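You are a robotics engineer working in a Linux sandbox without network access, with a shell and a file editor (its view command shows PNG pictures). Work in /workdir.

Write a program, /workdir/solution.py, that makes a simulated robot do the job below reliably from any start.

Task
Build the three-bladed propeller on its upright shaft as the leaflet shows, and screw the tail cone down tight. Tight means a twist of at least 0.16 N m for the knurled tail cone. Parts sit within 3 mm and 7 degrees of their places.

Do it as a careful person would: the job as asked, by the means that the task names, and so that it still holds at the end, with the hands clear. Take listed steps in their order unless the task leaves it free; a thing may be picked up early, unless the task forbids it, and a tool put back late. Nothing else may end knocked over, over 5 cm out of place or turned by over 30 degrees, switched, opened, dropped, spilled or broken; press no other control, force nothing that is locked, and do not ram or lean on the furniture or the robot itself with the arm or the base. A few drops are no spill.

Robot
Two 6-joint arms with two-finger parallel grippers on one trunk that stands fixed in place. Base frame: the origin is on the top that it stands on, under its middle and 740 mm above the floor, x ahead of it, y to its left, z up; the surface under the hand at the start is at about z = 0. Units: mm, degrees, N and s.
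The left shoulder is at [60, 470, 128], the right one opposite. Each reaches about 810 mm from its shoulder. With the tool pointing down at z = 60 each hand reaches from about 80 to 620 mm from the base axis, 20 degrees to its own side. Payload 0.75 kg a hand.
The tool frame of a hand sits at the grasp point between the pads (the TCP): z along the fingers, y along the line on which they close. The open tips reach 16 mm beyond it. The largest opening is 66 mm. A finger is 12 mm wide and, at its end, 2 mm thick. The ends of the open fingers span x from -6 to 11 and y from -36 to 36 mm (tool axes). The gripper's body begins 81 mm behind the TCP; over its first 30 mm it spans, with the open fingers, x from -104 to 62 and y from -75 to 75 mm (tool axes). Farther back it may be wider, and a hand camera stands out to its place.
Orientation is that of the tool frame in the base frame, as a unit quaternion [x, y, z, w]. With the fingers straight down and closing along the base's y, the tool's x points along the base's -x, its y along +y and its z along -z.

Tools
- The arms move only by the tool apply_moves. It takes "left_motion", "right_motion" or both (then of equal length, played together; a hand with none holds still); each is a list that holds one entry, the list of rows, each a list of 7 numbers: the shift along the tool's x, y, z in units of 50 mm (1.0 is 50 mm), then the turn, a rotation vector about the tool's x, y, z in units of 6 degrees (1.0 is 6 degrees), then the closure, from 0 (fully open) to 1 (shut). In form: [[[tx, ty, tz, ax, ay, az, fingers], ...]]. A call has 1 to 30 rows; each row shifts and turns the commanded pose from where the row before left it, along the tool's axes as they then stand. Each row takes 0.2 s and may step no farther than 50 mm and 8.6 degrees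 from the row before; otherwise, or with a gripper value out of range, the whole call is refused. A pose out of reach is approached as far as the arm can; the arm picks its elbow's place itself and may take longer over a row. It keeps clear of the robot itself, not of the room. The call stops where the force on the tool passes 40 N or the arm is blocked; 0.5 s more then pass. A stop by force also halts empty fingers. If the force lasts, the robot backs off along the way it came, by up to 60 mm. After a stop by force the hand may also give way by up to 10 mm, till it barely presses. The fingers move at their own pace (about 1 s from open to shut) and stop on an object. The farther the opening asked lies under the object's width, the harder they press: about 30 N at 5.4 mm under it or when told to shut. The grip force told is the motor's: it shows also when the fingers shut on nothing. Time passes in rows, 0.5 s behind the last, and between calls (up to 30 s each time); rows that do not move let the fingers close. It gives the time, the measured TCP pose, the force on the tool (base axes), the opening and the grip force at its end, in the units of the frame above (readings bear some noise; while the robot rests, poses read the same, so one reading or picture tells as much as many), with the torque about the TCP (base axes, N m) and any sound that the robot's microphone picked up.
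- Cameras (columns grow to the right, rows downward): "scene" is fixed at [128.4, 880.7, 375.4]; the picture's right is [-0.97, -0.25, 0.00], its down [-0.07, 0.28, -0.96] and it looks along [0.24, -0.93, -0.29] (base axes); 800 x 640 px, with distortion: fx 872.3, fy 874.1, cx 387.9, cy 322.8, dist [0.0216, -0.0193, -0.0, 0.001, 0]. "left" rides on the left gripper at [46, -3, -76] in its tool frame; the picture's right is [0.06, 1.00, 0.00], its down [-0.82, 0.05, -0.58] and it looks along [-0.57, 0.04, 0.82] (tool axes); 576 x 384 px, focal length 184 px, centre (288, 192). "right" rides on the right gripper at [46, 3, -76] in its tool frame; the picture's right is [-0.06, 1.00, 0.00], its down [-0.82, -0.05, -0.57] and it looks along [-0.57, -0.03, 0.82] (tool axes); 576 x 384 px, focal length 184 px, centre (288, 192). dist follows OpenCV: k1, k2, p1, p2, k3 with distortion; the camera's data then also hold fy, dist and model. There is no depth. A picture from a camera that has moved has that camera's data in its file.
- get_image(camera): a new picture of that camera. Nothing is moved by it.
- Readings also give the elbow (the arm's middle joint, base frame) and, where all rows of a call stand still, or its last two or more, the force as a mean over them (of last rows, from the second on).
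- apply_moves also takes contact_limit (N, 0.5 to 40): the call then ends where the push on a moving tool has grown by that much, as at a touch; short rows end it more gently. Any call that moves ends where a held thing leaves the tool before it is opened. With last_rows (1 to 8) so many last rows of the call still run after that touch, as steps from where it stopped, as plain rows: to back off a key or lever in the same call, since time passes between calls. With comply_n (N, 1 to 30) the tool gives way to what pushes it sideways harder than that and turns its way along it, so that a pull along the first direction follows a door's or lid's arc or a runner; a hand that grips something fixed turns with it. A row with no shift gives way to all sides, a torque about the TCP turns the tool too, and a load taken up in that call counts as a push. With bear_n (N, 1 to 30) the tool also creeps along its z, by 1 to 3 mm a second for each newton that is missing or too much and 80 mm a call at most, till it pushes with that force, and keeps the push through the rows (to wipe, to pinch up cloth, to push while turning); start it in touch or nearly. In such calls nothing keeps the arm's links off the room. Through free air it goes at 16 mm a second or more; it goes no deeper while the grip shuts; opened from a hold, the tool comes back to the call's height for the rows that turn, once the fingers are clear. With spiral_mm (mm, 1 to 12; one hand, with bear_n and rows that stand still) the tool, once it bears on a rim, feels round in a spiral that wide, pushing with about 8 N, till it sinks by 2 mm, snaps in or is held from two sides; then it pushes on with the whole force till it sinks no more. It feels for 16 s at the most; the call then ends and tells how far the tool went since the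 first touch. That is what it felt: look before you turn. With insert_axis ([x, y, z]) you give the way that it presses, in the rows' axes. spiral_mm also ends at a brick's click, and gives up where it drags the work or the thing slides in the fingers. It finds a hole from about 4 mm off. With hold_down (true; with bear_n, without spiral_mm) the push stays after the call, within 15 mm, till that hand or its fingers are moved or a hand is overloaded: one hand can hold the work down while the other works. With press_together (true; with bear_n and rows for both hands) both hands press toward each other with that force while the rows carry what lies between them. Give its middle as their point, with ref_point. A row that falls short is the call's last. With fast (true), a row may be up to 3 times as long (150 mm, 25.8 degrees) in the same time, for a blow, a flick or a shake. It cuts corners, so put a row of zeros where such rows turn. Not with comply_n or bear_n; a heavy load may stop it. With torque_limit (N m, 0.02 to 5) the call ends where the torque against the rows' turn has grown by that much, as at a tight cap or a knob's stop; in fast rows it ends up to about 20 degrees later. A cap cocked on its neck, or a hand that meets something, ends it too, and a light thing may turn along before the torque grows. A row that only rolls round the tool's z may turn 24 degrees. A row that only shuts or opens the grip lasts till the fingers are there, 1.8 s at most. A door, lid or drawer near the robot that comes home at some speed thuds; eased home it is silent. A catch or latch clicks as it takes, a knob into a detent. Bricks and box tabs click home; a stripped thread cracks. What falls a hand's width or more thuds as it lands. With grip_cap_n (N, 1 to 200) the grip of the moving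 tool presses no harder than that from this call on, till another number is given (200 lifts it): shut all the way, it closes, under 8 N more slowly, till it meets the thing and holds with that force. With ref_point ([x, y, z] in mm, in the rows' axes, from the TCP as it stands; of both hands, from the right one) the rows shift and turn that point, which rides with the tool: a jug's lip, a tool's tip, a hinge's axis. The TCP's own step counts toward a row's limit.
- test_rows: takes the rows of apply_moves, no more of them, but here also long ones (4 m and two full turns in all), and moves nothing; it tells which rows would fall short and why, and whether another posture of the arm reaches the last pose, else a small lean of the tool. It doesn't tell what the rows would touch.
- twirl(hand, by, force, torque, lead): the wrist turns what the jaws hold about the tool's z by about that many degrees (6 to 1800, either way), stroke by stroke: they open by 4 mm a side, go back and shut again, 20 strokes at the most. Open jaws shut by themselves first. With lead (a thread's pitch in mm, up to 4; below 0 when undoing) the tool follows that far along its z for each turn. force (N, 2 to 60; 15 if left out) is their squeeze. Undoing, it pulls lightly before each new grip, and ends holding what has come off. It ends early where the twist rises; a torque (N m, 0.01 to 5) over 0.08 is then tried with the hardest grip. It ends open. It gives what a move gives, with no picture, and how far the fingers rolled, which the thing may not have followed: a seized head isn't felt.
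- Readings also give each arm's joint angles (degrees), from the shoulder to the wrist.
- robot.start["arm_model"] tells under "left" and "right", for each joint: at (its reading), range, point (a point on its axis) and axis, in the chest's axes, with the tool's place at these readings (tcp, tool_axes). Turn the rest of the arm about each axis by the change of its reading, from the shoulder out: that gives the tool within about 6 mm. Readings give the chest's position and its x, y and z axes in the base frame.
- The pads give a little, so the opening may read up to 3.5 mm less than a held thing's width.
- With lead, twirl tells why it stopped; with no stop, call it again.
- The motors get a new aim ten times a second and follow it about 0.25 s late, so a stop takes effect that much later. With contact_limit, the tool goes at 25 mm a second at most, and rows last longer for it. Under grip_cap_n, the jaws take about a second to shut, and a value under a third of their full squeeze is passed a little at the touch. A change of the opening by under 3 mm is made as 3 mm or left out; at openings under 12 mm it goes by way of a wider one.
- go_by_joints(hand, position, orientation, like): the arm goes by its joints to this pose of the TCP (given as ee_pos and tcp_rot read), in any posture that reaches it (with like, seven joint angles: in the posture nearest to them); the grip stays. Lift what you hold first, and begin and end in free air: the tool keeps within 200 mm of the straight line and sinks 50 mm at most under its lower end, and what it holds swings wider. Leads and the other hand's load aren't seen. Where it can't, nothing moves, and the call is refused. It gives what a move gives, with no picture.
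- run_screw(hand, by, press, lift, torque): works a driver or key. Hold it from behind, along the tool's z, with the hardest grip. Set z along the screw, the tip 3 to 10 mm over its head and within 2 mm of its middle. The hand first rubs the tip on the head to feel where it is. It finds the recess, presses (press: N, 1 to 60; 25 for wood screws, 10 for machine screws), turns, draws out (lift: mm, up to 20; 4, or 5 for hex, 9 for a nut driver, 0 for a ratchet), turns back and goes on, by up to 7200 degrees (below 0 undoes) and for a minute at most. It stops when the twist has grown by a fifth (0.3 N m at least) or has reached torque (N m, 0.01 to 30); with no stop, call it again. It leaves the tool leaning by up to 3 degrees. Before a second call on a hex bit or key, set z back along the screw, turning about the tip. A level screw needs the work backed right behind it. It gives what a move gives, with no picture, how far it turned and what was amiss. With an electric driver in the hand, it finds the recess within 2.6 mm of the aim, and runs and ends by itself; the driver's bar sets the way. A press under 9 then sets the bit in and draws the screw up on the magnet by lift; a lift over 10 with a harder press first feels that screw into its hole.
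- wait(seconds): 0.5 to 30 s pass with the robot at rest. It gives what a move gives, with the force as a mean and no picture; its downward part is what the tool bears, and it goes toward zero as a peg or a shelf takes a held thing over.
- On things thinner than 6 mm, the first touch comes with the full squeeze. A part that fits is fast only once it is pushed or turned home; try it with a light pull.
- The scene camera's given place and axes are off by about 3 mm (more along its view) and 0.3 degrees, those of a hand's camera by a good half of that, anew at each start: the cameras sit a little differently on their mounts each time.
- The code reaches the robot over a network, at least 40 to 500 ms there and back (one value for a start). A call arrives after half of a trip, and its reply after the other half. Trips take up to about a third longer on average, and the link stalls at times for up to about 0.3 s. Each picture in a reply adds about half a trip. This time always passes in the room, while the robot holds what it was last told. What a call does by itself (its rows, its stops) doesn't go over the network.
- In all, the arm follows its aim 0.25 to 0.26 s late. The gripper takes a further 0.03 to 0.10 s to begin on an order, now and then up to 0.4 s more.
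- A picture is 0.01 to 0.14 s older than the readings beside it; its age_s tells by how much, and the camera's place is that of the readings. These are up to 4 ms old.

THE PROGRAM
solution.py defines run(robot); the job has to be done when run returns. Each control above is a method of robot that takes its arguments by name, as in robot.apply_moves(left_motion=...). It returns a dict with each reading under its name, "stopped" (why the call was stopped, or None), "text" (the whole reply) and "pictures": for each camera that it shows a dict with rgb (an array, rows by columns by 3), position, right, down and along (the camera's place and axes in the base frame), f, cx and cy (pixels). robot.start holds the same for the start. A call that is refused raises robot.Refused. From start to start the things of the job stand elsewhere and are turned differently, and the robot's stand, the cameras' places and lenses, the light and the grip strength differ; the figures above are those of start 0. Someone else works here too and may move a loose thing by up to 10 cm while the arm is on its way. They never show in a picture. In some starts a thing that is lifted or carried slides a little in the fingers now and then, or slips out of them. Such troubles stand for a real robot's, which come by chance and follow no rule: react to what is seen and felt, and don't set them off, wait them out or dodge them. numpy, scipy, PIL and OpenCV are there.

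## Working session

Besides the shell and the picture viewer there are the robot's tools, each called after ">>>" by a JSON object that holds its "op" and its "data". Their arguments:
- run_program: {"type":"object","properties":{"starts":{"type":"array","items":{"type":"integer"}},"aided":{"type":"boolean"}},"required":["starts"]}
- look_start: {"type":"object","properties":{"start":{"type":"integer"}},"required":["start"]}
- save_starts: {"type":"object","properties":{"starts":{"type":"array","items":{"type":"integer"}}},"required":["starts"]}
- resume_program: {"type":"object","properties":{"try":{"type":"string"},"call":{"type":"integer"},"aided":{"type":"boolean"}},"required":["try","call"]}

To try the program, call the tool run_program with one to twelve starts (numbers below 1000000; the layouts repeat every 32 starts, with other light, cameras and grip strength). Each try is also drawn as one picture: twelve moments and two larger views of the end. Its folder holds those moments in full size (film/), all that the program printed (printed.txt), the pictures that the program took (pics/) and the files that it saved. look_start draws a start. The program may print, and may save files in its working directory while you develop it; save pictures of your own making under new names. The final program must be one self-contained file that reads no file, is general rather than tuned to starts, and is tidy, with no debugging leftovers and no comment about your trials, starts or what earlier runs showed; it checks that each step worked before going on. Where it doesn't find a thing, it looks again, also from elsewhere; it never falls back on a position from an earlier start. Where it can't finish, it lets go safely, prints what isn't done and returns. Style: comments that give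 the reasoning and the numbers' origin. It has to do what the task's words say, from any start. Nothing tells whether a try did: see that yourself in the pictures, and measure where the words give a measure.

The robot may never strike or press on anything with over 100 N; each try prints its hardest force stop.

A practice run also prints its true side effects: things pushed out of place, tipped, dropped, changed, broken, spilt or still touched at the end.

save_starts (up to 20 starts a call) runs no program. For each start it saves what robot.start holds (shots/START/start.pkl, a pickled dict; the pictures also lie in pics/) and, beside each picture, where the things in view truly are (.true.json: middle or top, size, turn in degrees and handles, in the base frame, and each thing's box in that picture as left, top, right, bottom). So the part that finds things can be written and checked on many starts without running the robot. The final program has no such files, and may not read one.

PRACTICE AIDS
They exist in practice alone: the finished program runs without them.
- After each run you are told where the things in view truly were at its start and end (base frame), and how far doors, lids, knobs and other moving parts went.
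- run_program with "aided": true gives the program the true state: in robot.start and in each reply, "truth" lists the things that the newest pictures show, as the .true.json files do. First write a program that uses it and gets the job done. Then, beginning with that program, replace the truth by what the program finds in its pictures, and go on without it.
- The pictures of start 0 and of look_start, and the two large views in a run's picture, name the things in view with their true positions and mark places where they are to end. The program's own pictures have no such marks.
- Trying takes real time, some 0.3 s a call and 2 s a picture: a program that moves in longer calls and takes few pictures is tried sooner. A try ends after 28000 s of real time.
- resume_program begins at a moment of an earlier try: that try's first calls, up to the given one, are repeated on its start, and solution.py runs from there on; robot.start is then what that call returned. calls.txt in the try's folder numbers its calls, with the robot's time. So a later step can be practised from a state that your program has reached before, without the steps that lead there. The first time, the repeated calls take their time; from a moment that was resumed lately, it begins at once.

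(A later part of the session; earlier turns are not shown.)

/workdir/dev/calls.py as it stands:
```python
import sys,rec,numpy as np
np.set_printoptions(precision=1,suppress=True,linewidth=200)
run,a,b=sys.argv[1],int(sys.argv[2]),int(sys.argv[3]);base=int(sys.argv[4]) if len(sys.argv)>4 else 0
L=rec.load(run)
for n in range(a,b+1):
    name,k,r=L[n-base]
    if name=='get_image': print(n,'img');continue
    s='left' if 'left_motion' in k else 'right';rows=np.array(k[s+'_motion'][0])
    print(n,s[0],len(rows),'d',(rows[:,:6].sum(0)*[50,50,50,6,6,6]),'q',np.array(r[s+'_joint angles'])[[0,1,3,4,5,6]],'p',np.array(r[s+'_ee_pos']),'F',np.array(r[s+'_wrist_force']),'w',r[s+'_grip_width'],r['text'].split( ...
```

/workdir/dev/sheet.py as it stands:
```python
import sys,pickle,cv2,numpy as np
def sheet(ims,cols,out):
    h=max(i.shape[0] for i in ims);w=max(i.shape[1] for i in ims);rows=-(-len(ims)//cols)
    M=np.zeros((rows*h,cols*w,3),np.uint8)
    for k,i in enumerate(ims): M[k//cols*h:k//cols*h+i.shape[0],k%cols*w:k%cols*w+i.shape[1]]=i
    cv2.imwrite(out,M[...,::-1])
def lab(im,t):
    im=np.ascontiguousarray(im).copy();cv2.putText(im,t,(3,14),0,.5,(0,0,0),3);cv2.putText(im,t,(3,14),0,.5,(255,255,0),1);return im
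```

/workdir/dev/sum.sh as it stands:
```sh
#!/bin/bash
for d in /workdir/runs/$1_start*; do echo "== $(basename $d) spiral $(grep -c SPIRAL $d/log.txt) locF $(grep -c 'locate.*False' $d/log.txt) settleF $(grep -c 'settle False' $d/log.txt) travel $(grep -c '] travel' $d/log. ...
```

>>> {"op": "run_program", "data": {"starts": [83,87,90,91,92,93,94,95,96,97,98,99]}}

```text
start 83: the program ran to its end; ended at 1031 s after 558 calls; force stops 1, the hardest at 40 N; side effects: none; picture: runs/034_start83/film.png
truly, at the start (base frame, mm): flanged stern bearing middle [232.0, 88.0, 26.0], turned 175.0 degrees; red thrust washer middle [270.0, 180.0, 22.0], turned -90.0 degrees; dowelled hub half middle [442.0, -107.0, 23.0], turned 165.0 degrees; propeller vane middle [170.0, -15.0, 6.0], turned 123.0 degrees; propeller vane middle [347.0, -219.0, 18.0], turned -64.0 degrees; propeller vane middle [460.0, -242.0, 17.0], turned 28.0 degrees; toothed hub half middle [442.0, 192.0, 22.0], turned 80.0 degrees; knurled tail cone middle [443.0, -2.0, 26.0], turned 67.0 degrees; blue shaft block middle [320.0, -25.0, 64.0], turned -90.0 degrees; propeller board middle [345.0, -25.0, 18.0], turned -90.0 degrees; propeller leaflet middle [619.0, -10.0, 133.0], turned -89.0 degrees; yellow duster middle [329.0, 456.0, 13.0], its own corners [[216.0, 380.0, 1.0], [433.0, 386.0, 1.0], [429.0, 541.0, 1.0], [228.0, 540.0, 1.0]], 40% lying open
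truly, at the end (base frame, mm): flanged stern bearing middle [320.0, -25.0, 52.0], turned -175.0 degrees; dowelled hub half middle [320.0, -25.0, 81.0], turned 153.0 degrees; propeller vane middle [279.0, -3.0, 85.0], turned 152.0 degrees; propeller vane middle [323.0, -72.0, 85.0], turned -87.0 degrees; propeller vane middle [360.0, 0.0, 85.0], turned 33.0 degrees; toothed hub half middle [320.0, -25.0, 92.0], turned 34.0 degrees; knurled tail cone middle [320.0, -25.0, 122.0], turned -58.0 degrees; yellow duster middle [329.0, 456.0, 13.0], its own corners [[216.0, 380.0, 1.0], [433.0, 386.0, 1.0], [429.0, 541.0, 1.0], [228.0, 540.0, 1.0]], 40% lying open; blue shaft block middle [320.0, -25.0, 64.0], turned -90.0 degrees; propeller board middle [345.0, -25.0, 18.0], turned -90.0 degrees
Starting over on a part: stopped in row 5 (left hand): the force on the tool passed its limit at 40 N (the readings are from after the stop)
BUILT

start 87: the program ran to its end; ended at 965 s after 576 calls; force stops 0; side effects: none; picture: runs/034_start87/film.png
truly, at the start (base frame, mm): flanged stern bearing middle [296.0, 157.0, 26.0], turned 73.0 degrees; red thrust washer middle [270.0, 230.0, 22.0], turned -90.0 degrees; dowelled hub half middle [436.0, 24.0, 23.0], turned -121.0 degrees; propeller vane middle [204.0, -156.0, 9.0], turned 88.0 degrees; propeller vane middle [343.0, -147.0, 30.0], turned -90.0 degrees; propeller vane middle [416.0, -185.0, 18.0], turned -109.0 degrees; toothed hub half middle [447.0, 249.0, 22.0], turned -176.0 degrees; knurled tail cone middle [451.0, -38.0, 26.0], turned 50.0 degrees; blue shaft block middle [320.0, 25.0, 64.0], turned -90.0 degrees; propeller board middle [345.0, 25.0, 18.0], turned -90.0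 degrees; propeller leaflet middle [612.0, 61.0, 133.0], turned -91.0 degrees; yellow duster middle [328.0, 506.0, 13.0], its own corners [[216.0, 430.0, 1.0], [433.0, 436.0, 1.0], [429.0, 591.0, 1.0], [228.0, 590.0, 1.0]], 40% lying open
truly, at the end (base frame, mm): propeller vane middle [280.0, 48.0, 85.0], turned 149.0 degrees; propeller vane middle [320.0, -22.0, 85.0], turned -91.0 degrees; propeller vane middle [361.0, 48.0, 85.0], turned 29.0 degrees; toothed hub half middle [320.0, 25.0, 92.0], turned 149.0 degrees; knurled tail cone middle [320.0, 25.0, 122.0], turned 5.0 degrees; yellow duster middle [328.0, 506.0, 13.0], its own corners [[216.0, 430.0, 1.0], [433.0, 436.0, 1.0], [429.0, 591.0, 1.0], [228.0, 590.0, 1.0]], 40% lying open; propeller leaflet middle [612.0, 61.0, 133.0], turned -91.0 degrees; red tape gun middle [344.0, 779.0, 29.0], turned 10.0 degrees; blue shaft block middle [320.0, 25.0, 64.0], turned -90.0 degrees; propeller board middle [345.0, 25.0, 18.0], turned -90.0 degrees
BUILT

start 90: the program ran to its end; ended at 893 s after 493 calls; force stops 0; side effects: none; picture: runs/034_start90/film.png
truly, at the start (base frame, mm): flanged stern bearing middle [381.0, 229.0, 14.0], turned 177.0 degrees; red thrust washer middle [220.0, 130.0, 22.0], turned -90.0 degrees; dowelled hub half middle [410.0, -22.0, 23.0], turned 12.0 degrees; propeller vane middle [185.0, -255.0, 18.0], turned 99.0 degrees; propeller vane middle [293.0, -247.0, 30.0], turned -90.0 degrees; propeller vane middle [373.0, -247.0, 30.0], turned -90.0 degrees; toothed hub half middle [310.0, 140.0, 22.0], turned -90.0 degrees; knurled tail cone middle [394.0, -153.0, 26.0], turned -102.0 degrees; blue shaft block middle [270.0, -75.0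, 64.0], turned -90.0 degrees; propeller board middle [295.0, -75.0, 18.0], turned -90.0 degrees; propeller leaflet middle [560.0, -76.0, 133.0], turned -91.0 degrees; yellow duster middle [278.0, 406.0, 13.0], its own corners [[166.0, 330.0, 1.0], [383.0, 336.0, 1.0], [379.0, 491.0, 1.0], [178.0, 490.0, 1.0]], 40% lying open
truly, at the end (base frame, mm): flanged stern bearing middle [270.0, -75.0, 52.0], turned 111.0 degrees; dowelled hub half middle [270.0, -75.0, 81.0], turned 29.0 degrees; propeller vane middle [230.0, -51.0, 85.0], turned 149.0 degrees; propeller vane middle [270.0, -122.0, 85.0], turned -92.0 degrees; propeller vane middle [311.0, -52.0, 85.0], turned 29.0 degrees; toothed hub half middle [271.0, -75.0, 92.0], turned -90.0 degrees; knurled tail cone middle [270.0, -75.0, 122.0], turned 135.0 degrees; yellow duster middle [278.0, 406.0, 13.0], its own corners [[166.0, 330.0, 1.0], [383.0, 336.0, 1.0], [379.0, 491.0, 1.0], [178.0, 490.0, 1.0]], 40% lying open; propeller leaflet middle [560.0, -76.0, 133.0], turned -91.0 degrees; red tape gun middle [294.0, 679.0, 29.0], turned 10.0 degrees; blue shaft block middle [270.0, -75.0, 64.0], turned -90.0 degrees; propeller board middle [295.0, -75.0, 18.0], turned -90.0 degrees
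BUILT

start 91: the program ran to its end; ended at 871 s after 499 calls; force stops 0; side effects: none; picture: runs/034_start91/film.png
truly, at the start (base frame, mm): flanged stern bearing middle [198.0, 361.0, 14.0], turned -111.0 degrees; red thrust washer middle [270.0, 280.0, 22.0], turned -90.0 degrees; dowelled hub half middle [438.0, -10.0, 23.0], turned -168.0 degrees; propeller vane middle [212.0, 107.0, 11.0], turned -77.0 degrees; propeller vane middle [309.0, -74.0, 18.0], turned 139.0 degrees; propeller vane middle [403.0, -140.0, 18.0], turned 76.0 degrees; toothed hub half middle [436.0, 107.0, 22.0], turned -116.0 degrees; knurled tail cone middle [394.0, 276.0, 26.0], turned 99.0 degrees; blue shaft block middle [320.0, 75.0, 64.0], turned -90.0 degrees; propeller board middle [345.0, 75.0, 18.0], turned -90.0 degrees; propeller leaflet middle [609.0, -42.0, 133.0], turned -91.0 degrees; yellow duster middle [329.0, 556.0, 13.0], its own corners [[216.0, 480.0, 1.0], [433.0, 486.0, 1.0], [429.0, 641.0, 1.0], [228.0, 640.0, 1.0]], 40% lying open
truly, at the end (base frame, mm): flanged stern bearing middle [321.0, 76.0, 52.0], turned 80.0 degrees; dowelled hub half middle [320.0, 75.0, 81.0], turned 151.0 degrees; propeller vane middle [279.0, 98.0, 85.0], turned 151.0 degrees; propeller vane middle [361.0, 100.0, 85.0], turned 31.0 degrees; propeller vane middle [321.0, 28.0, 85.0], turned -90.0 degrees; toothed hub half middle [320.0, 76.0, 92.0], turned -90.0 degrees; knurled tail cone middle [320.0, 76.0, 122.0], turned -97.0 degrees; yellow duster middle [329.0, 556.0, 13.0], its own corners [[216.0, 480.0, 1.0], [433.0, 486.0, 1.0], [429.0, 641.0, 1.0], [228.0, 640.0, 1.0]], 40% lying open; blue shaft block middle [320.0, 76.0,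 64.0], turned -90.0 degrees; propeller board middle [345.0, 75.0, 18.0], turned -90.0 degrees; propeller leaflet middle [609.0, -42.0, 133.0], turned -91.0 degrees
BUILT

start 92: the program ran to its end; ended at 1000 s after 631 calls; force stops 0; side effects: none; picture: runs/034_start92/film.png
truly, at the start (base frame, mm): flanged stern bearing middle [257.0, 383.0, 14.0], turned -167.0 degrees; red thrust washer middle [270.0, 280.0, 22.0], turned -90.0 degrees; dowelled hub half middle [449.0, 27.0, 23.0], turned 45.0 degrees; propeller vane middle [194.0, -24.0, 12.0], turned 34.0 degrees; propeller vane middle [343.0, -97.0, 30.0], turned -90.0 degrees; propeller vane middle [453.0, -121.0, 17.0], turned 34.0 degrees; toothed hub half middle [360.0, 290.0, 22.0], turned -90.0 degrees; knurled tail cone middle [454.0, 151.0, 26.0], turned -22.0 degrees; blue shaft block middle [320.0, 75.0, 64.0], turned -90.0 degrees; propeller board middle [345.0, 75.0, 18.0], turned -90.0 degrees; propeller leaflet middle [612.0, 54.0, 133.0], turned -90.0 degrees; yellow duster middle [328.0, 556.0, 13.0], its own corners [[216.0, 480.0, 1.0], [433.0, 486.0, 1.0], [429.0, 641.0, 1.0], [228.0, 640.0, 1.0]], 40% lying open
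truly, at the end (base frame, mm): flanged stern bearing middle [309.0, 142.0, 52.0], turned 47.0 degrees; dowelled hub half middle [309.0, 142.0, 81.0], turned 148.0 degrees; propeller vane middle [269.0, 167.0, 85.0], turned 149.0 degrees; propeller vane middle [351.0, 165.0, 85.0], turned 28.0 degrees; propeller vane middle [308.0, 95.0, 85.0], turned -91.0 degrees; toothed hub half middle [309.0, 142.0, 92.0], turned 29.0 degrees; knurled tail cone middle [309.0, 142.0, 122.0], turned 119.0 degrees; yellow duster middle [328.0, 556.0, 13.0], its own corners [[216.0, 479.0, 1.0], [433.0, 486.0, 1.0], [429.0, 641.0, 1.0], [228.0, 640.0, 1.0]], 40% lying open; blue shaft block middle [309.0, 142.0, 64.0], turned -91.0 degrees; propeller board middle [334.0, 142.0, 18.0], turned -91.0 degrees; propeller leaflet middle [612.0, 54.0, 133.0], turned -90.0 degrees
Starting over on a part: the board is not where it was
Starting over on a part: the wrist is at the end of its range
BUILT

start 93: the program ran to its end; ended at 1136 s after 626 calls; force stops 0; side effects: none; picture: runs/034_start93/film.png
truly, at the start (base frame, mm): flanged stern bearing middle [297.0, 127.0, 26.0], turned 116.0 degrees; red thrust washer middle [270.0, 180.0, 22.0], turned -90.0 degrees; dowelled hub half middle [360.0, 105.0, 29.0], turned -90.0 degrees; propeller vane middle [187.0, -137.0, 6.0], turned 91.0 degrees; propeller vane middle [345.0, -225.0, 18.0], turned -42.0 degrees; propeller vane middle [453.0, 15.0, 18.0], turned 120.0 degrees; toothed hub half middle [409.0, 202.0, 22.0], turned -68.0 degrees; knurled tail cone middle [429.0, -123.0, 26.0], turned -69.0 degrees; blue shaft block middle [320.0, -25.0, 64.0], turned -90.0 degrees; propeller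 board middle [345.0, -25.0, 18.0], turned -90.0 degrees; yellow duster middle [328.0, 456.0, 13.0], its own corners [[216.0, 380.0, 1.0], [433.0, 386.0, 1.0], [429.0, 541.0, 1.0], [228.0, 540.0, 1.0]], 40% lying open; propeller leaflet middle [628.0, 7.0, 133.0], turned -91.0 degrees
truly, at the end (base frame, mm): flanged stern bearing middle [320.0, -25.0, 52.0], turned 107.0 degrees; red thrust washer middle [321.0, -25.0, 68.0], turned -100.0 degrees; dowelled hub half middle [320.0, -25.0, 81.0], turned -91.0 degrees; propeller vane middle [362.0, -2.0, 85.0], turned 29.0 degrees; propeller vane middle [320.0, -71.0, 85.0], turned -91.0 degrees; propeller vane middle [280.0, 0.0, 85.0], turned 149.0 degrees; toothed hub half middle [321.0, -25.0, 92.0], turned 150.0 degrees; knurled tail cone middle [320.0, -25.0, 122.0], turned 143.0 degrees; yellow duster middle [328.0, 456.0, 13.0], its own corners [[216.0, 380.0, 1.0], [433.0, 386.0, 1.0], [429.0, 541.0, 1.0], [228.0, 540.0, 1.0]], 40% lying open; red tape gun middle [344.0, 729.0, 29.0], turned 10.0 degrees; blue shaft block middle [320.0, -25.0, 64.0], turned -90.0 degrees; propeller board middle [345.0, -25.0, 18.0], turned -90.0 degrees
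Starting over on a part: stopped in row 7 (right hand): the held thing left the tool
BUILT

start 94: the program ran to its end; ended at 1159 s after 707 calls; force stops 0; side effects: none; picture: runs/034_start94/film.png
truly, at the start (base frame, mm): flanged stern bearing middle [185.0, 319.0, 14.0], turned -71.0 degrees; red thrust washer middle [270.0, 280.0, 22.0], turned -90.0 degrees; dowelled hub half middle [426.0, -7.0, 23.0], turned -59.0 degrees; propeller vane middle [216.0, -87.0, 14.0], turned -106.0 degrees; propeller vane middle [343.0, -97.0, 30.0], turned -90.0 degrees; propeller vane middle [418.0, -129.0, 18.0], turned 1.0 degrees; toothed hub half middle [360.0, 290.0, 22.0], turned -90.0 degrees; knurled tail cone middle [511.0, 130.0, 14.0], turned -40.0 degrees; blue shaft block middle [320.0, 75.0, 64.0], turned -90.0 degrees; propeller board middle [345.0, 75.0, 18.0], turned -90.0 degrees; propeller leaflet middle [623.0, 78.0, 133.0], turned -91.0 degrees; yellow duster middle [329.0, 556.0, 13.0], its own corners [[216.0, 480.0, 1.0], [433.0, 486.0, 1.0], [429.0, 641.0, 1.0], [228.0, 640.0, 1.0]], 40% lying open
truly, at the end (base frame, mm): flanged stern bearing middle [322.0, 74.0, 52.0], turned 92.0 degrees; dowelled hub half middle [322.0, 74.0, 81.0], turned -89.0 degrees; propeller vane middle [322.0, 27.0, 85.0], turned -90.0 degrees; propeller vane middle [281.0, 97.0, 85.0], turned 150.0 degrees; propeller vane middle [362.0, 97.0, 85.0], turned 30.0 degrees; toothed hub half middle [322.0, 74.0, 92.0], turned -90.0 degrees; knurled tail cone middle [322.0, 74.0, 122.0], turned 7.0 degrees; yellow duster middle [329.0, 556.0, 13.0], its own corners [[216.0, 480.0, 1.0], [433.0, 486.0, 1.0], [429.0, 641.0, 1.0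], [228.0, 640.0, 1.0]], 40% lying open; propeller leaflet middle [623.0, 78.0, 133.0], turned -91.0 degrees; blue shaft block middle [322.0, 74.0, 64.0], turned -90.0 degrees; propeller board middle [347.0, 74.0, 18.0], turned -90.0 degrees
Starting over on a part: stopped in row 6 (left hand): the held thing left the tool
Starting over on a part: stopped in row 6 (left hand): the held thing left the tool
Starting over on a part: stopped in row 6 (left hand): the held thing left the tool
BUILT

start 95: the program ran to its end; ended at 965 s after 547 calls; force stops 0; side effects: none; picture: runs/034_start95/film.png
truly, at the start (base frame, mm): flanged stern bearing middle [241.0, 211.0, 20.0], turned -1.0 degrees; red thrust washer middle [220.0, 130.0, 22.0], turned -90.0 degrees; dowelled hub half middle [313.0, 116.0, 23.0], turned -74.0 degrees; propeller vane middle [107.0, -6.0, 6.0], turned -174.0 degrees; propeller vane middle [268.0, -199.0, 18.0], turned -165.0 degrees; propeller vane middle [375.0, -304.0, 18.0], turned -29.0 degrees; toothed hub half middle [412.0, 36.0, 22.0], turned -76.0 degrees; knurled tail cone middle [374.0, 111.0, 26.0], turned -146.0 degrees; blue shaft block middle [270.0, -75.0, 64.0], turned -90.0 degrees; propeller board middle [295.0, -75.0, 18.0], turned -90.0 degrees; propeller leaflet middle [575.0, -7.0, 133.0], turned -89.0 degrees; yellow duster middle [279.0, 406.0, 13.0], its own corners [[166.0, 330.0, 1.0], [383.0, 336.0, 1.0], [379.0, 491.0, 1.0], [178.0, 490.0, 1.0]], 40% lying open
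truly, at the end (base frame, mm): flanged stern bearing middle [270.0, -75.0, 52.0], turned -137.0 degrees; dowelled hub half middle [271.0, -75.0, 81.0], turned -90.0 degrees; propeller vane middle [270.0, -122.0, 85.0], turned -91.0 degrees; propeller vane middle [230.0, -52.0, 85.0], turned 150.0 degrees; propeller vane middle [311.0, -52.0, 85.0], turned 29.0 degrees; toothed hub half middle [270.0, -75.0, 92.0], turned -90.0 degrees; knurled tail cone middle [270.0, -75.0, 122.0], turned -2.0 degrees; yellow duster middle [279.0, 406.0, 13.0], its own corners [[166.0, 330.0, 1.0], [383.0, 336.0, 1.0], [379.0, 491.0, 1.0], [178.0, 490.0, 1.0]], 40% lying open; red tape gun middle [294.0, 679.0, 29.0], turned 10.0 degrees; propeller board middle [295.0, -75.0, 18.0], turned -90.0 degrees; blue shaft block middle [270.0, -75.0, 64.0], turned -90.0 degrees; propeller leaflet middle [575.0, -7.0, 133.0], turned -89.0 degrees
Starting over on a part: the toothed half has moved
BUILT

start 96: the program ran to its end; ended at 813 s after 501 calls; force stops 0; side effects: none; picture: runs/034_start96/film.png
truly, at the start (base frame, mm): flanged stern bearing middle [229.0, 179.0, 26.0], turned 163.0 degrees; red thrust washer middle [270.0, 280.0, 22.0], turned -90.0 degrees; dowelled hub half middle [429.0, 113.0, 23.0], turned 1.0 degrees; propeller vane middle [163.0, -8.0, 6.0], turned -92.0 degrees; propeller vane middle [345.0, -100.0, 18.0], turned -172.0 degrees; propeller vane middle [463.0, -74.0, 17.0], turned 67.0 degrees; toothed hub half middle [360.0, 290.0, 22.0], turned -90.0 degrees; knurled tail cone middle [460.0, 302.0, 26.0], turned 39.0 degrees; blue shaft block middle [320.0, 75.0, 64.0], turned -90.0 degrees; propeller board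 middle [345.0, 75.0, 18.0], turned -90.0 degrees; propeller leaflet middle [620.0, 134.0, 133.0], turned -92.0 degrees; yellow duster middle [328.0, 556.0, 13.0], its own corners [[216.0, 480.0, 1.0], [433.0, 486.0, 1.0], [429.0, 641.0, 1.0], [228.0, 640.0, 1.0]], 40% lying open
truly, at the end (base frame, mm): flanged stern bearing middle [320.0, 75.0, 52.0], turned 163.0 degrees; red thrust washer middle [320.0, 75.0, 68.0], turned -104.0 degrees; dowelled hub half middle [320.0, 75.0, 81.0], turned 31.0 degrees; propeller vane middle [320.0, 28.0, 85.0], turned -90.0 degrees; propeller vane middle [279.0, 98.0, 85.0], turned 151.0 degrees; propeller vane middle [361.0, 98.0, 85.0], turned 30.0 degrees; toothed hub half middle [320.0, 75.0, 92.0], turned -90.0 degrees; knurled tail cone middle [320.0, 75.0, 122.0], turned -97.0 degrees; yellow duster middle [328.0, 556.0, 13.0], its own corners [[216.0, 480.0, 1.0], [433.0, 486.0, 1.0], [429.0, 641.0, 1.0], [228.0, 640.0, 1.0]], 40% lying open; propeller leaflet middle [620.0, 134.0, 133.0], turned -92.0 degrees; blue shaft block middle [320.0, 75.0, 64.0], turned -90.0 degrees; propeller board middle [345.0, 75.0, 18.0], turned -90.0 degrees
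BUILT

start 97: the program ran to its end; ended at 1141 s after 634 calls; force stops 0; side effects: none; picture: runs/034_start97/film.png
truly, at the start (base frame, mm): flanged stern bearing middle [183.0, 269.0, 14.0], turned 92.0 degrees; red thrust washer middle [270.0, 230.0, 22.0], turned -90.0 degrees; dowelled hub half middle [396.0, 205.0, 23.0], turned 49.0 degrees; propeller vane middle [206.0, -154.0, 10.0], turned 76.0 degrees; propeller vane middle [343.0, -147.0, 30.0], turned -90.0 degrees; propeller vane middle [448.0, -151.0, 18.0], turned -90.0 degrees; toothed hub half middle [433.0, 110.0, 22.0], turned -109.0 degrees; knurled tail cone middle [458.0, -52.0, 26.0], turned 83.0 degrees; blue shaft block middle [320.0, 25.0, 64.0], turned -90.0 degrees; propeller board middle [345.0, 25.0, 18.0], turned -90.0 degrees; propeller leaflet middle [612.0, -19.0, 133.0], turned -90.0 degrees; yellow duster middle [328.0, 506.0, 13.0], its own corners [[216.0, 430.0, 1.0], [433.0, 436.0, 1.0], [429.0, 591.0, 1.0], [228.0, 590.0, 1.0]], 40% lying open
truly, at the end (base frame, mm): flanged stern bearing middle [320.0, 25.0, 52.0], turned -66.0 degrees; dowelled hub half middle [320.0, 25.0, 81.0], turned 31.0 degrees; propeller vane middle [280.0, 48.0, 85.0], turned 150.0 degrees; propeller vane middle [320.0, -22.0, 85.0], turned -90.0 degrees; propeller vane middle [361.0, 48.0, 85.0], turned 30.0 degrees; toothed hub half middle [320.0, 25.0, 92.0], turned -90.0 degrees; knurled tail cone middle [320.0, 25.0, 122.0], turned 45.0 degrees; yellow duster middle [328.0, 506.0, 13.0], its own corners [[216.0, 430.0, 1.0], [433.0, 436.0, 1.0], [429.0, 591.0, 1.0], [228.0, 590.0, 1.0]], 40% lying open; red tape gun middle [344.0, 779.0, 29.0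], turned 10.0 degrees; propeller leaflet middle [612.0, -19.0, 133.0], turned -90.0 degrees; blue shaft block middle [320.0, 25.0, 64.0], turned -90.0 degrees
Starting over on a part: stopped in row 7 (left hand): the held thing left the tool
Starting over on a part: stopped in row 9 (left hand): the held thing left the tool
BUILT

start 98: the program ran to its end; ended at 917 s after 515 calls; force stops 0; side effects: none; picture: runs/034_start98/film.png
truly, at the start (base frame, mm): flanged stern bearing middle [162.0, 211.0, 19.0], turned 43.0 degrees; red thrust washer middle [220.0, 130.0, 22.0], turned -90.0 degrees; dowelled hub half middle [315.0, 126.0, 23.0], turned 71.0 degrees; propeller vane middle [161.0, -304.0, 11.0], turned -71.0 degrees; propeller vane middle [212.0, 64.0, 18.0], turned 176.0 degrees; propeller vane middle [407.0, -185.0, 17.0], turned -6.0 degrees; toothed hub half middle [405.0, 39.0, 22.0], turned -65.0 degrees; knurled tail cone middle [448.0, -154.0, 14.0], turned -25.0 degrees; blue shaft block middle [270.0, -75.0, 64.0], turned -90.0 degrees; propeller board middle [295.0, -75.0, 18.0], turned -90.0 degrees; propeller leaflet middle [573.0, -56.0, 133.0], turned -92.0 degrees; yellow duster middle [279.0, 406.0, 13.0], its own corners [[166.0, 330.0, 1.0], [383.0, 336.0, 1.0], [379.0, 491.0, 1.0], [178.0, 490.0, 1.0]], 40% lying open
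truly, at the end (base frame, mm): flanged stern bearing middle [270.0, -75.0, 52.0], turned -175.0 degrees; dowelled hub half middle [270.0, -75.0, 81.0], turned 29.0 degrees; propeller vane middle [270.0, -122.0, 85.0], turned -91.0 degrees; propeller vane middle [230.0, -52.0, 85.0], turned 149.0 degrees; propeller vane middle [311.0, -53.0, 85.0], turned 29.0 degrees; toothed hub half middle [271.0, -76.0, 92.0], turned -90.0 degrees; knurled tail cone middle [270.0, -75.0, 122.0], turned -99.0 degrees; yellow duster middle [279.0, 406.0, 13.0], its own corners [[166.0, 330.0, 1.0], [383.0, 336.0, 1.0], [379.0, 491.0, 1.0], [178.0, 490.0, 1.0]], 40% lying open; propeller leaflet middle [573.0, -56.0, 133.0], turned -92.0 degrees; propeller board middle [295.0, -75.0, 18.0], turned -90.0 degrees; blue shaft block middle [270.0, -75.0, 64.0], turned -90.0 degrees
BUILT

start 99: the program ran to its end; ended at 912 s after 539 calls; force stops 0; side effects: none; picture: runs/034_start99/film.png
truly, at the start (base frame, mm): flanged stern bearing middle [326.0, -78.0, 26.0], turned -89.0 degrees; red thrust washer middle [270.0, 230.0, 22.0], turned -90.0 degrees; dowelled hub half middle [360.0, 155.0, 29.0], turned -90.0 degrees; propeller vane middle [207.0, -173.0, 13.0], turned 167.0 degrees; propeller vane middle [308.0, -195.0, 18.0], turned 115.0 degrees; propeller vane middle [473.0, -35.0, 13.0], turned 29.0 degrees; toothed hub half middle [432.0, 214.0, 22.0], turned 178.0 degrees; knurled tail cone middle [434.0, 87.0, 26.0], turned -134.0 degrees; blue shaft block middle [320.0, 25.0, 64.0], turned -90.0 degrees; propeller board middle [345.0, 25.0, 18.0], turned -90.0 degrees; propeller leaflet middle [629.0, 37.0, 133.0], turned -91.0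 degrees; yellow duster middle [328.0, 506.0, 13.0], its own corners [[216.0, 430.0, 1.0], [433.0, 436.0, 1.0], [429.0, 591.0, 1.0], [228.0, 590.0, 1.0]], 40% lying open
truly, at the end (base frame, mm): dowelled hub half middle [320.0, 25.0, 81.0], turned -89.0 degrees; propeller vane middle [321.0, -22.0, 85.0], turned -90.0 degrees; propeller vane middle [361.0, 48.0, 85.0], turned 30.0 degrees; propeller vane middle [280.0, 48.0, 85.0], turned 149.0 degrees; toothed hub half middle [320.0, 25.0, 92.0], turned 150.0 degrees; knurled tail cone middle [320.0, 25.0, 122.0], turned 20.0 degrees; yellow duster middle [328.0, 506.0, 13.0], its own corners [[216.0, 430.0, 1.0], [433.0, 436.0, 1.0], [429.0, 591.0, 1.0], [228.0, 590.0, 1.0]], 40% lying open; propeller leaflet middle [629.0, 37.0, 133.0], turned -91.0 degrees; red tape gun middle [344.0, 779.0, 29.0], turned 10.0 degrees; blue shaft block middle [320.0, 25.0, 64.0], turned -90.0 degrees; propeller board middle [345.0, 25.0, 18.0], turned -90.0 degrees
BUILT
```

```bash
cd /workdir && dev/sum.sh 034
```

```text
== 034_start83 spiral 0 locF 0 settleF 9 travel 1 setdown 1 wall 2435 cpu 109
[359 646s] STOP stopped in row 5 (left hand): the force on the tool passed its limit at 40 N (the readings are from after the stop
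[359 646s] TROUBLE stopped in row 5 (left hand): the force on the tool passed its limit at 40 N (the readings are from after the s
[361 651s] PUT ASIDE
[401 651s] RETAKE toothed half
[547 1008s] snug 0.369 roll -149.0
== 034_start87 spiral 0 locF 0 settleF 8 travel 0 setdown 3 wall 2446 cpu 123
[565 947s] snug 0.360 roll -137.0
== 034_start90 spiral 0 locF 1 settleF 1 travel 0 setdown 2 wall 2373 cpu 127
[481 868s] snug 0.343 roll -148.4
== 034_start91 spiral 0 locF 0 settleF 0 travel 0 setdown 2 wall 2141 cpu 108
[488 852s] snug 0.342 roll -148.1
== 034_start92 spiral 0 locF 1 settleF 1 travel 0 setdown 3 wall 2626 cpu 139
[281 427s] BLOCK [-1.1  1.4  1.7]
[289 456s] BLOCK [0.2 1.8 0.3]
[412 646s] stray 2928
[425 646s] BLOCK [0.2 0.4 0.2]
[425 646s] BOARD [316.5 160.9   0. ] tilt 0.0 xhead -0.5 zhead -174
[425 646s] TROUBLE the board is not where it was
[458 646s] RETAKE toothed half
[485 738s] RETAKE toothed half
[501 777s] TROUBLE the wrist is at the end of its range
[620 984s] snug 0.322 roll -147.9
== 034_start93 spiral 0 locF 0 settleF 7 travel 1 setdown 3 wall 2693 cpu 131
[391 693s] STOP stopped in row 7 (right hand): the held thing left the tool; the commanded pose is now the measured one []
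[391 693s] TROUBLE stopped in row 7 (right hand): the held thing left the tool
[615 1114s] snug 0.330 roll -142.0
== 034_start94 spiral 0 locF 2 settleF 6 travel 2 setdown 3 wall 2824 cpu 180
[147 249s] STOP stopped in row 6 (left hand): the held thing left the tool; the commanded pose is now the measured one []
[147 249s] TROUBLE stopped in row 6 (left hand): the held thing left the tool
[295 486s] STOP stopped in row 6 (left hand): the held thing left the tool; the commanded pose is now the measured one []
[295 486s] TROUBLE stopped in row 6 (left hand): the held thing left the tool
[386 631s] STOP stopped in row 6 (left hand): the held thing left the tool; the commanded pose is now the measured one []
[386 631s] TROUBLE stopped in row 6 (left hand): the held thing left the tool
[696 1142s] snug 0.365 roll -136.9
== 034_start95 spiral 0 locF 0 settleF 3 travel 2 setdown 1 wall 2339 cpu 122
[296 480s] TROUBLE the toothed half has moved
[535 943s] snug 0.321 roll -149.8
== 034_start96 spiral 0 locF 0 settleF 2 travel 0 setdown 3 wall 1996 cpu 116
[490 796s] snug 0.337 roll -149.5
== 034_start97 spiral 0 locF 0 settleF 7 travel 0 setdown 3 wall 2684 cpu 145
[270 489s] STOP stopped in row 7 (left hand): the held thing left the tool; the commanded pose is now the measured one []
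[270 489s] TROUBLE stopped in row 7 (left hand): the held thing left the tool
[360 639s] STOP stopped in row 9 (left hand): the held thing left the tool; the commanded pose is now the measured one []
[360 639s] TROUBLE stopped in row 9 (left hand): the held thing left the tool
[623 1122s] snug 0.321 roll -133.1
== 034_start98 spiral 0 locF 0 settleF 1 travel 1 setdown 2 wall 2201 cpu 118
[503 894s] snug 0.351 roll -142.3
== 034_start99 spiral 0 locF 0 settleF 9 travel 0 setdown 2 wall 2246 cpu 115
[528 894s] snug 0.386 roll -149.7
```

```bash
cd /workdir && awk -F'[][ ]' '$2>=318 && $2<=425' runs/034_start83/log.txt | cut -c1-150; cd dev; python calls.py 034_start83 345 361 | cut -c1-170
```

```text
[320 561s] gauge 0.64 [ 6.2 -0.1 19.9] [-0.1  0.3  0.8]
[320 561s] hub -0.0 -> -90.0
[320 561s] miss [-0.1  0.7 28.2  0.   0.3  1.1]
[321 570s] miss [-0.2  0.7 28.2  0.1  0.4  1. ]
[322 571s] miss [ 0.6  0.6 28.4  0.1  0.1  1. ]
[323 573s] miss [ 0.8 -0.  24.2  0.4  0.3  1. ]
[324 574s] miss [ 0.3  0.7 16.4  1.2  0.7  1.1]
[325 574s] gauge 0.71 [ 6.2 -0.2 20.1] [0.  0.3 0.3]
[325 574s] miss [-0.1  1.  16.2  1.   0.9  1.5]
[326 578s] miss [ 0.2  0.2  0.7 -0.2 -0.1  0.4]
[327 578s] gauge 0.65 [ 5.7 -0.1 20.4] [ 0.  -0.2  1.2]
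[327 578s] miss [ 0.3 -0.3  0.3 -0.3 -0.6 -0.5]
[328 581s] miss [ 0.6  0.1  0.4 -0.4 -0.3  0.2]
[329 581s] gauge 0.64 [ 5.7 -0.1 20.5] [-0.2 -0.1 -1. ]
[329 581s] miss [ 0.3 -0.1  0.3 -0.7 -0.1  2.4]
[330 581s] hub 1.2 -> -88.7
[338 581s] hub -0.2 -> -88.9
[338 581s] on_stack toothed half 0.57 [ 0.1 -0.1  0.8  0.5  0.5  2.1]
[338 581s] stack [('toot', True)]
[338 581s] CHECKPOINT 338 cone
[339 581s] === PLAN cone left cost 15.6 at [424.  -9.  31.] lean 49 grip 60
[343 581s] sight cone 0.88 [425.   -8.4  31.6] tilt 106.7 xhead -146.3 zhead 34
[344 581s] === PLAN cone left cost 15.0 at [425.  -8.  32.] lean 51 grip 60
[353 639s] settle False [ 0.4 -0.1  1.1 -0.  -0.5  0.4]
[355 641s] grip left 0 -> 15.4 32.7
[357 641s] gauge 0.59 [-4.  -0.  12.6] [0. 0. 0.]
[357 641s] picked True lean 51 grip 60
[357 641s] set_down [170.  30.   0.] tilt 0.0 xhead 0.0 zhead 0
[359 646s] STOP stopped in row 5 (left hand): the force on the tool passed its limit at 40 N (the readings are from after the stop); the commanded pos
[359 646s] TROUBLE stopped in row 5 (left hand): the force on the tool passed its limit at 40 N (the readings are from after the stop)
[359 646s] RECOVER cone 0
[359 646s] CHECKPOINT 359 recover
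[361 651s] PUT ASIDE
[376 651s] hub 15.8 -> -73.1
[376 651s] on_stack cone 0.11 [-0.8 -0.7 -2.3 -2.4  2.   0.5]
[376 651s] stack []
[401 651s] stock board [316. -22.] leaflet [ -0.02 521.11]
[401 651s]     cone 0.46 [279.  100.4  12.6] tilt 2.5 xhead 0.8 zhead -123
[401 651s] CHECKPOINT 401 toothed half
[401 651s] RETAKE toothed half
[413 746s] settle False [-0.9 -1.3 -0.7 -0.6  0.3 -0. ]
[414 747s] grip right 0 -> 25.8 32.9
[415 749s] miss [-0.4  0.2  0.3 -0.1 -0.2  0.1]
[416 749s] gauge 0.69 [ 4.4 -0.2 20.3] [0. 0. 0.]
[416 749s] miss [ 0.3  0.5  0.6 -0.8 -0.3  0.2]
[417 751s] miss [ 0.3  0.6  0.6  0.5 -0.1  0.1]
[418 751s] gauge 0.69 [ 4.4 -0.2 20.2] [-0.   0.1 -0.1]
[418 751s] miss [0.3 0.4 0.6 0.3 0.  0.3]
[419 751s] hub -1.1 -> -74.2
[421 751s] hub -15.5 -> -89.7
345 l 3 d [0. 0. 0. 0. 0. 0.] q [  32.2   56.    42.6   53.2   86.  -125.3] p [461.5  29.1  81.4] F [-10.2   5.8   1.4] w 44.6 
346 l 7 d [ 1.1 -5.9 18.6 -2.3 -0.4 -1. ] q [  33.3   55.2   48.3   55.6   80.9 -127.8] p [452.1  17.3  64.3] F [-7.5  5.8  0.4] w 44.6 
347 img
348 l 8 d [ 1.2 -0.6 21.9 -0.1 -0.2 -0.4] q [  35.    56.7   47.8   55.9   79.  -127.2] p [445.    2.8  51.5] F [-18.8  13.2   1.2] w 44.6 
349 l 5 d [ 0.  -0.1  1.4  0.2 -0.1 -0.1] q [  35.    57.1   47.7   56.    79.3 -127.3] p [443.4   3.1  48.2] F [-13.2   9.5   1.5] w 44.6 
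350 l 5 d [-0.7  0.4  0.3 -0.1 -0.2  0. ] q [  35.    57.2   47.3   56.    79.3 -127.3] p [444.5   2.3  49.8] F [ 1.5 -0.9  1.6] w 44.6 
351 l 5 d [-0.5 -0.5  0.6  0.2 -0.1 -0.2] q [  35.1   57.2   47.3   56.    79.4 -126.9] p [443.5   1.7  50.3] F [ 2.9 -0.8  2.4] w 44.6 
352 l 5 d [-0.  -0.5  0.4  0.1  0.   0.1] q [  35.1   57.2   47.6   56.    79.5 -127.2] p [442.4   2.4  48.2] F [ 1.2 -1.5  2.1] w 44.6 
353 l 5 d [-0.4  0.4 -0.2 -0.2 -0.1  0.1] q [  35.1   57.2   47.7   56.3   79.4 -127.6] p [442.3   1.9  48.3] F [ 9.6 -5.3  1.8] w 44.5 
354 img
355 l 3 d [0. 0. 0. 0. 0. 0.] q [  35.1   57.2   47.8   56.3   79.4 -127.5] p [442.    1.8  48.2] F [-0.8  1.2  0.5] w 30.8 
356 l 8 d [-22.2  10.1 -16.7   0.1  -0.3   0.1] q [  35.1   56.    45.9   55.7   81.8 -124.3] p [440.7   2.6  70.5] F [-12.    8.5  -2.6] w 30.8 
357 imgTraceback (most recent call last):
  File "/workdir/dev/calls.py", line 9, in <module>
    print(n,s[0],len(rows),'d',(rows[:,:6].sum(0)*[50,50,50,6,6,6]),'q',np.array(r[s+'_joint angles'])[[0,1,3,4,5,6]],'p',np.array(r[s+'_ee_pos']),'F',np.array(r[s+'_wrist_force']),'w',r[s+'_grip_width'],r['text'].split('time_s')[0][:150].strip())
                                                                                 ~^^^^^^^^^^^^^^^^^^^
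KeyError: 'left_joint angles'
```

```bash
cd /workdir && awk -F'[][ ]' '($2>=255 && $2<=292) || ($2>=400 && $2<=530)' runs/034_start92/log.txt | cut -c1-150
```

```text
[255 403s] CHECKPOINT 255 vane
[257 403s] === PLAN vane left cost 0.8 at [158.   9.  11.] lean 18 grip 0
[261 403s] sight vane 1.03 [154.3   7.5   9.5] tilt 18.3 xhead -58.0 zhead 7
[262 403s] === PLAN vane left cost 1.3 at [154.   8.   9.] lean 17 grip 10
[270 427s] grip left 0 -> 7.75 24.9
[272 427s] gauge 0.79 [ 2.8 -0.1 13.6] [0. 0. 0.]
[272 427s] picked True lean 16 grip 11
[272 427s] start_on
[275 427s] gauge 0.78 [ 3.  -0.1 13.3] [-0.1  2.3 -0.3]
[281 427s] BLOCK [-1.1  1.4  1.7]
[281 427s] gauge 0.77 [ 2.9 -0.  13.4] [-0.3  2.3 -0.1]
[281 427s] hub -1.6 -> -90.5
[281 427s] miss [-0.3  0.  16.6 -0.   0.1  1.4]
[282 449s] miss [-0.2 -0.8 16.8 -0.2  0.2  1.6]
[283 450s] miss [-0.4 -0.2 13.   0.2  0.5  1.4]
[284 452s] miss [-0.3 -0.5 12.4  0.2  0.5  1.4]
[285 453s] miss [-0.  -0.5  6.9  0.7  0.7  1.5]
[286 454s] miss [ 0.  -0.3  3.8  1.   0.9  1.6]
[287 454s] gauge 0.70 [ 3.  -0.5 13.9] [-0.4  1.8 -1.1]
[287 454s] miss [0.2 0.5 3.  1.6 1.2 2.4]
[288 456s] miss [ 1.2 -0.1  1.2 -0.5 -0.4 -0. ]
[289 456s] BLOCK [0.2 1.8 0.3]
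[289 456s] gauge 0.71 [ 3.  -0.8 14.3] [-0.3  1.3 -1.6]
[289 456s] miss [ 1.2  0.8  0.6  0.1 -0.1  0.5]
[400 622s] gauge 0.55 [-3.2 -0.1 14.1] [-0.1 -0.5 -0.2]
[408 646s] CHECKPOINT 408 cone
[410 646s] === PLAN cone left cost 0.8 at [191. -29.   0.] lean 0 grip 0
[412 646s] stray 2928
[425 646s] BLOCK [0.2 0.4 0.2]
[425 646s] BOARD [316.5 160.9   0. ] tilt 0.0 xhead -0.5 zhead -174
[425 646s] TROUBLE the board is not where it was
[425 646s] RECOVER cone 0
[425 646s] CHECKPOINT 425 recover
[433 646s] hub -56.9 -> -146.3
[433 646s] on_stack cone 0.18 [-3.3  2.2 -1.3  5.9  7.6 -0.8]
[433 646s] stack []
[458 646s] stock board [317. 161.] leaflet [  0. 526.]
[458 646s]     cone 0.55 [190.3 -25.2   0.9] tilt 1.9 xhead -3.0 zhead -48
[458 646s] CHECKPOINT 458 toothed half
[458 646s] RETAKE toothed half
[467 734s] grip left 0 -> 25.9 25.1
[468 736s] miss [ 0.3 -0.3  1.2 -0.1  0.1 -0.2]
[469 736s] gauge 0.69 [ 3.4  0.1 21.6] [0. 0. 0.]
[469 736s] miss [ 0.5 -0.2  0.3 -0.9 -0.1 -0.2]
[470 738s] miss [ 0.4 -0.2  0.  -0.4 -0.4 -0.3]
[471 738s] gauge 0.70 [ 3.4  0.  21.7] [0.  0.  0.1]
[471 738s] miss [ 0.5 -0.2  0.3 -0.5 -0.4 -0.4]
[472 738s] hub 0.4 -> -145.8
[474 738s] hub 10.5 -> -135.3
[476 738s] hub 3.0 -> -132.3
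[485 738s] hub 7.7 -> -124.7
[485 738s] on_stack toothed half 0.70 [ 0.3  0.4  0.3 -0.  -0.3 -0.4]
[485 738s] stack [('toot', False)]
[485 738s] CHECKPOINT 485 toothed half
[485 738s] RETAKE toothed half
[494 774s] grip left 0 -> 25.9 24.8
[495 775s] miss [ 0.2  0.2  0.2 -0.1 -0.1 -0.3]
[496 775s] gauge 0.70 [ 3.   0.2 20.4] [0. 0. 0.]
[496 775s] miss [ 0.4  0.5  0.6  0.4  0.2 -0.3]
[497 777s] miss [ 0.4  0.1  0.3 -0.   0.1 -0.1]
[498 777s] gauge 0.69 [ 2.9  0.2 20.4] [ 0.1 -0.4 -0.1]
[498 777s] miss [ 0.4  0.3  0.5  0.3 -0.4 -0. ]
[499 777s] hub 1.0 -> -123.7
[501 777s] hub -3.2 -> -126.9
[501 777s] TROUBLE the wrist is at the end of its range
[501 777s] RECOVER toothed half 0
[501 777s] CHECKPOINT 501 recover
[512 777s] hub 36.1 -> -90.8
[512 777s] on_stack toothed half 0.68 [ 0.3  0.4  0.4  0.1 -0.2 -2. ]
[512 777s] stack [('toot', True)]
[512 777s] CHECKPOINT 512 cone
[513 777s] === PLAN cone left cost 0.7 at [190. -25.   1.] lean 2 grip 0
[521 777s] sight cone 0.58 [190.2 -25.7   0.6] tilt 0.2 xhead 0.0 zhead -32
[522 777s] === PLAN cone left cost 0.5 at [190. -26.   1.] lean 0 grip 0
[530 818s] grip left 0 -> 15.25 25.2
```

```bash
cd /workdir/dev && sed -i "s/    if name=='get_image': print(n,'img');continue/    if name!='apply_moves': print(n,name);continue/" calls.py && python calls.py 034_start83 356 361 | cut -c1-250; python calls.py 034_start92 400 426 | cut -c1-170; cd ..; python dev/t_pic.py 034_start92 412 415 417 419 421; cat dev/t_pic.py
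```

```text
356 l 8 d [-22.2  10.1 -16.7   0.1  -0.3   0.1] q [  35.1   56.    45.9   55.7   81.8 -124.3] p [440.7   2.6  70.5] F [-12.    8.5  -2.6] w 30.8 
357 get_image
358 test_rows
359 l 21 d [-254.6 -159.4  139.8   15.3   81.4  -53.9] q [  38.5   47.7   51.3   45.4   84.1 -113.6] p [407.9  12.6  98.7] F [-2.9  1.2 -1.6] w 30.8 
360 l 1 d [-3.7  0.9 -2.6 -0.3  0.1  0.4] q [  38.5   47.6   50.9   45.7   84.1 -113.5] p [408.4  11.3 101.4] F [-11.    8.7  -4.1] w 30.8 
361 l 13 d [-39.7  15.5 -41.1  -4.3   1.    4.2] q [  38.4   41.5   50.9   46.4   84.  -113.8] p [407.9  10.4 163.3] F [ 1.  -0.6 -1. ] w 30.8 
400 get_image
401 test_rows
402 r 30 d [ -14.3   10.8    5.4   85.7   -1.6 -110.2] q [ 82.9  51.   58.  -20.6 105.6 -27.2] p [182.  -36.7  20.3] F [ 2.2 24.  -3.9] w 30.5 
403 r 1 d [-4.8  1.5  8.6 -0.8  1.  -0.2] q [ 82.9  51.   58.  -20.6 105.6 -27.2] p [182.  -36.7  20.3] F [ 1.7 12.8  0.2] w 30.5 
404 r 5 d [-2.   1.   3.2  0.  -0.2 -0. ] q [ 82.9  50.6  58.6 -20.6 105.  -27.1] p [182.  -36.9  20.4] F [1.5 8.  3.6] w 30.5 
405 r 1 d [ 0.9 -1.4 -1.5  0.1  0.   0. ] q [ 82.9  50.6  58.6 -20.6 105.  -27.2] p [182.  -37.   20.5] F [-0.2 -0.9  1. ] w 30.5 
406 r 3 d [0. 0. 0. 0. 0. 0.] q [ 83.2  50.6  58.6 -20.3 105.1 -27.2] p [179.1 -36.6  20.2] F [-1.1 -0.6  1.5] w 44.0 
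407 r 13 d [ 25.2  -5.5 -50.    2.4  -6.4   2. ] q [ 83.2  43.8  59.  -20.3 104.6 -27.2] p [180.5 -27.1  71.5] F [ 1.6 16.4  1.6] w 44.5 
408 r 3 d [0. 0. 0. 0. 0. 0.] q [ 83.2  43.8  58.9 -20.4 104.8 -27.2] p [180.7 -27.5  72. ] F [-0.1 -6.  -2.5] w 65.5 
409 r 21 d [ 225.1 -445.3  -31.6  -32.9  -21.6  106.3] q [ 9.6  5.1 83.9  1.4 91.   9.4] p [ 439.8 -401.   227.7] F [4.8 1.3 2.2] w 65.5 
410 test_rows
411 l 23 d [  87.  -503.9  173.2    3.     2.4   61.1] q [79.6 26.2 86.  -3.1 70.3 19. ] p [151.7  24.1  58.4] F [ 0.9 -1.1  1.5] w 65.8 
412 get_image
413 l 18 d [   0.6    6.5 -141.2   -0.3   -0.    -0.6] q [79.6 22.1 66.4 -3.1 94.8 18.6] p [152.6  23.  192. ] F [-0.1 -1.5 -1.1] w 65.8 
414 l 16 d [-90.5 363.3  14.9  -2.4 -10.2 -60.8] q [31.4  4.  89.6 -4.7 76.9 31.9] p [420.8 269.  208.2] F [ 2.9 -0.5  3.4] w 65.8 
415 get_image
416 l 10 d [   1.6 -190.     6.6   -0.4    0.4    0. ] q [50.2 32.6 48.  -7.9 92.8 49.2] p [420.4  79.9 200.7] F [-12.6  16.5  -8.7] w 65.8 
417 get_image
418 l 7 d [ 88.3  -9.  -10.2  -0.   10.2  -0.4] q [56.2 25.8 59.5  0.  94.8 56.4] p [328.6  68.8 197. ] F [-3.4  5.3 -3.2] w 65.8 
419 get_image
420 l 6 d [80.6 -8.1  6.8 -0.1 20.   0.1] q [ 57.8  25.8  60.9  17.3 103.5  60.5] p [249.7  60.2 201.8] F [ 2.6 -3.2  3.5] w 65.8 
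421 get_image
422 l 9 d [-38.5 160.  -15.5  -0.    7.9   0. ] q [ 37.7   9.7  86.7  17.4 105.3  38.9] p [289.8 219.9 203. ] F [ 0.4 -0.1  2.1] w 65.8 
423 get_image
424 l 7 d [-65.1  49.8 -19.7  -0.1 -22.8   0.5] q [31.9  3.  91.8  2.9 89.2 31.5] p [360.4 271.1 200.4] F [ 4.7 -3.8  6.8] w 65.8 
425 get_image
426 l 1 d [-0.   0.3  0.3  0.3 -0.2  0.1] q [31.9  3.  91.9  3.  89.2 31.5] p [360.3 271.1 200.1] F [ 3.5 -3.   4.6] w 65.8 
# t_pic.py RUN n n n : whole raw pictures
import sys,rec,cv2
from sheet import sheet
L=rec.load(sys.argv[1]);ims=[]
for n in map(int,sys.argv[2:]):
    p=list(rec.unpack(L[n][2])['pictures'].values())[0]['rgb'].copy()
    p=cv2.resize(p,None,fx=1.5,fy=1.5,interpolation=cv2.INTER_CUBIC);cv2.putText(p,str(n),(5,20),0,.7,(255,255,0),2);ims.append(p)
sheet(ims,2,'/workdir/pics/v.png')
```

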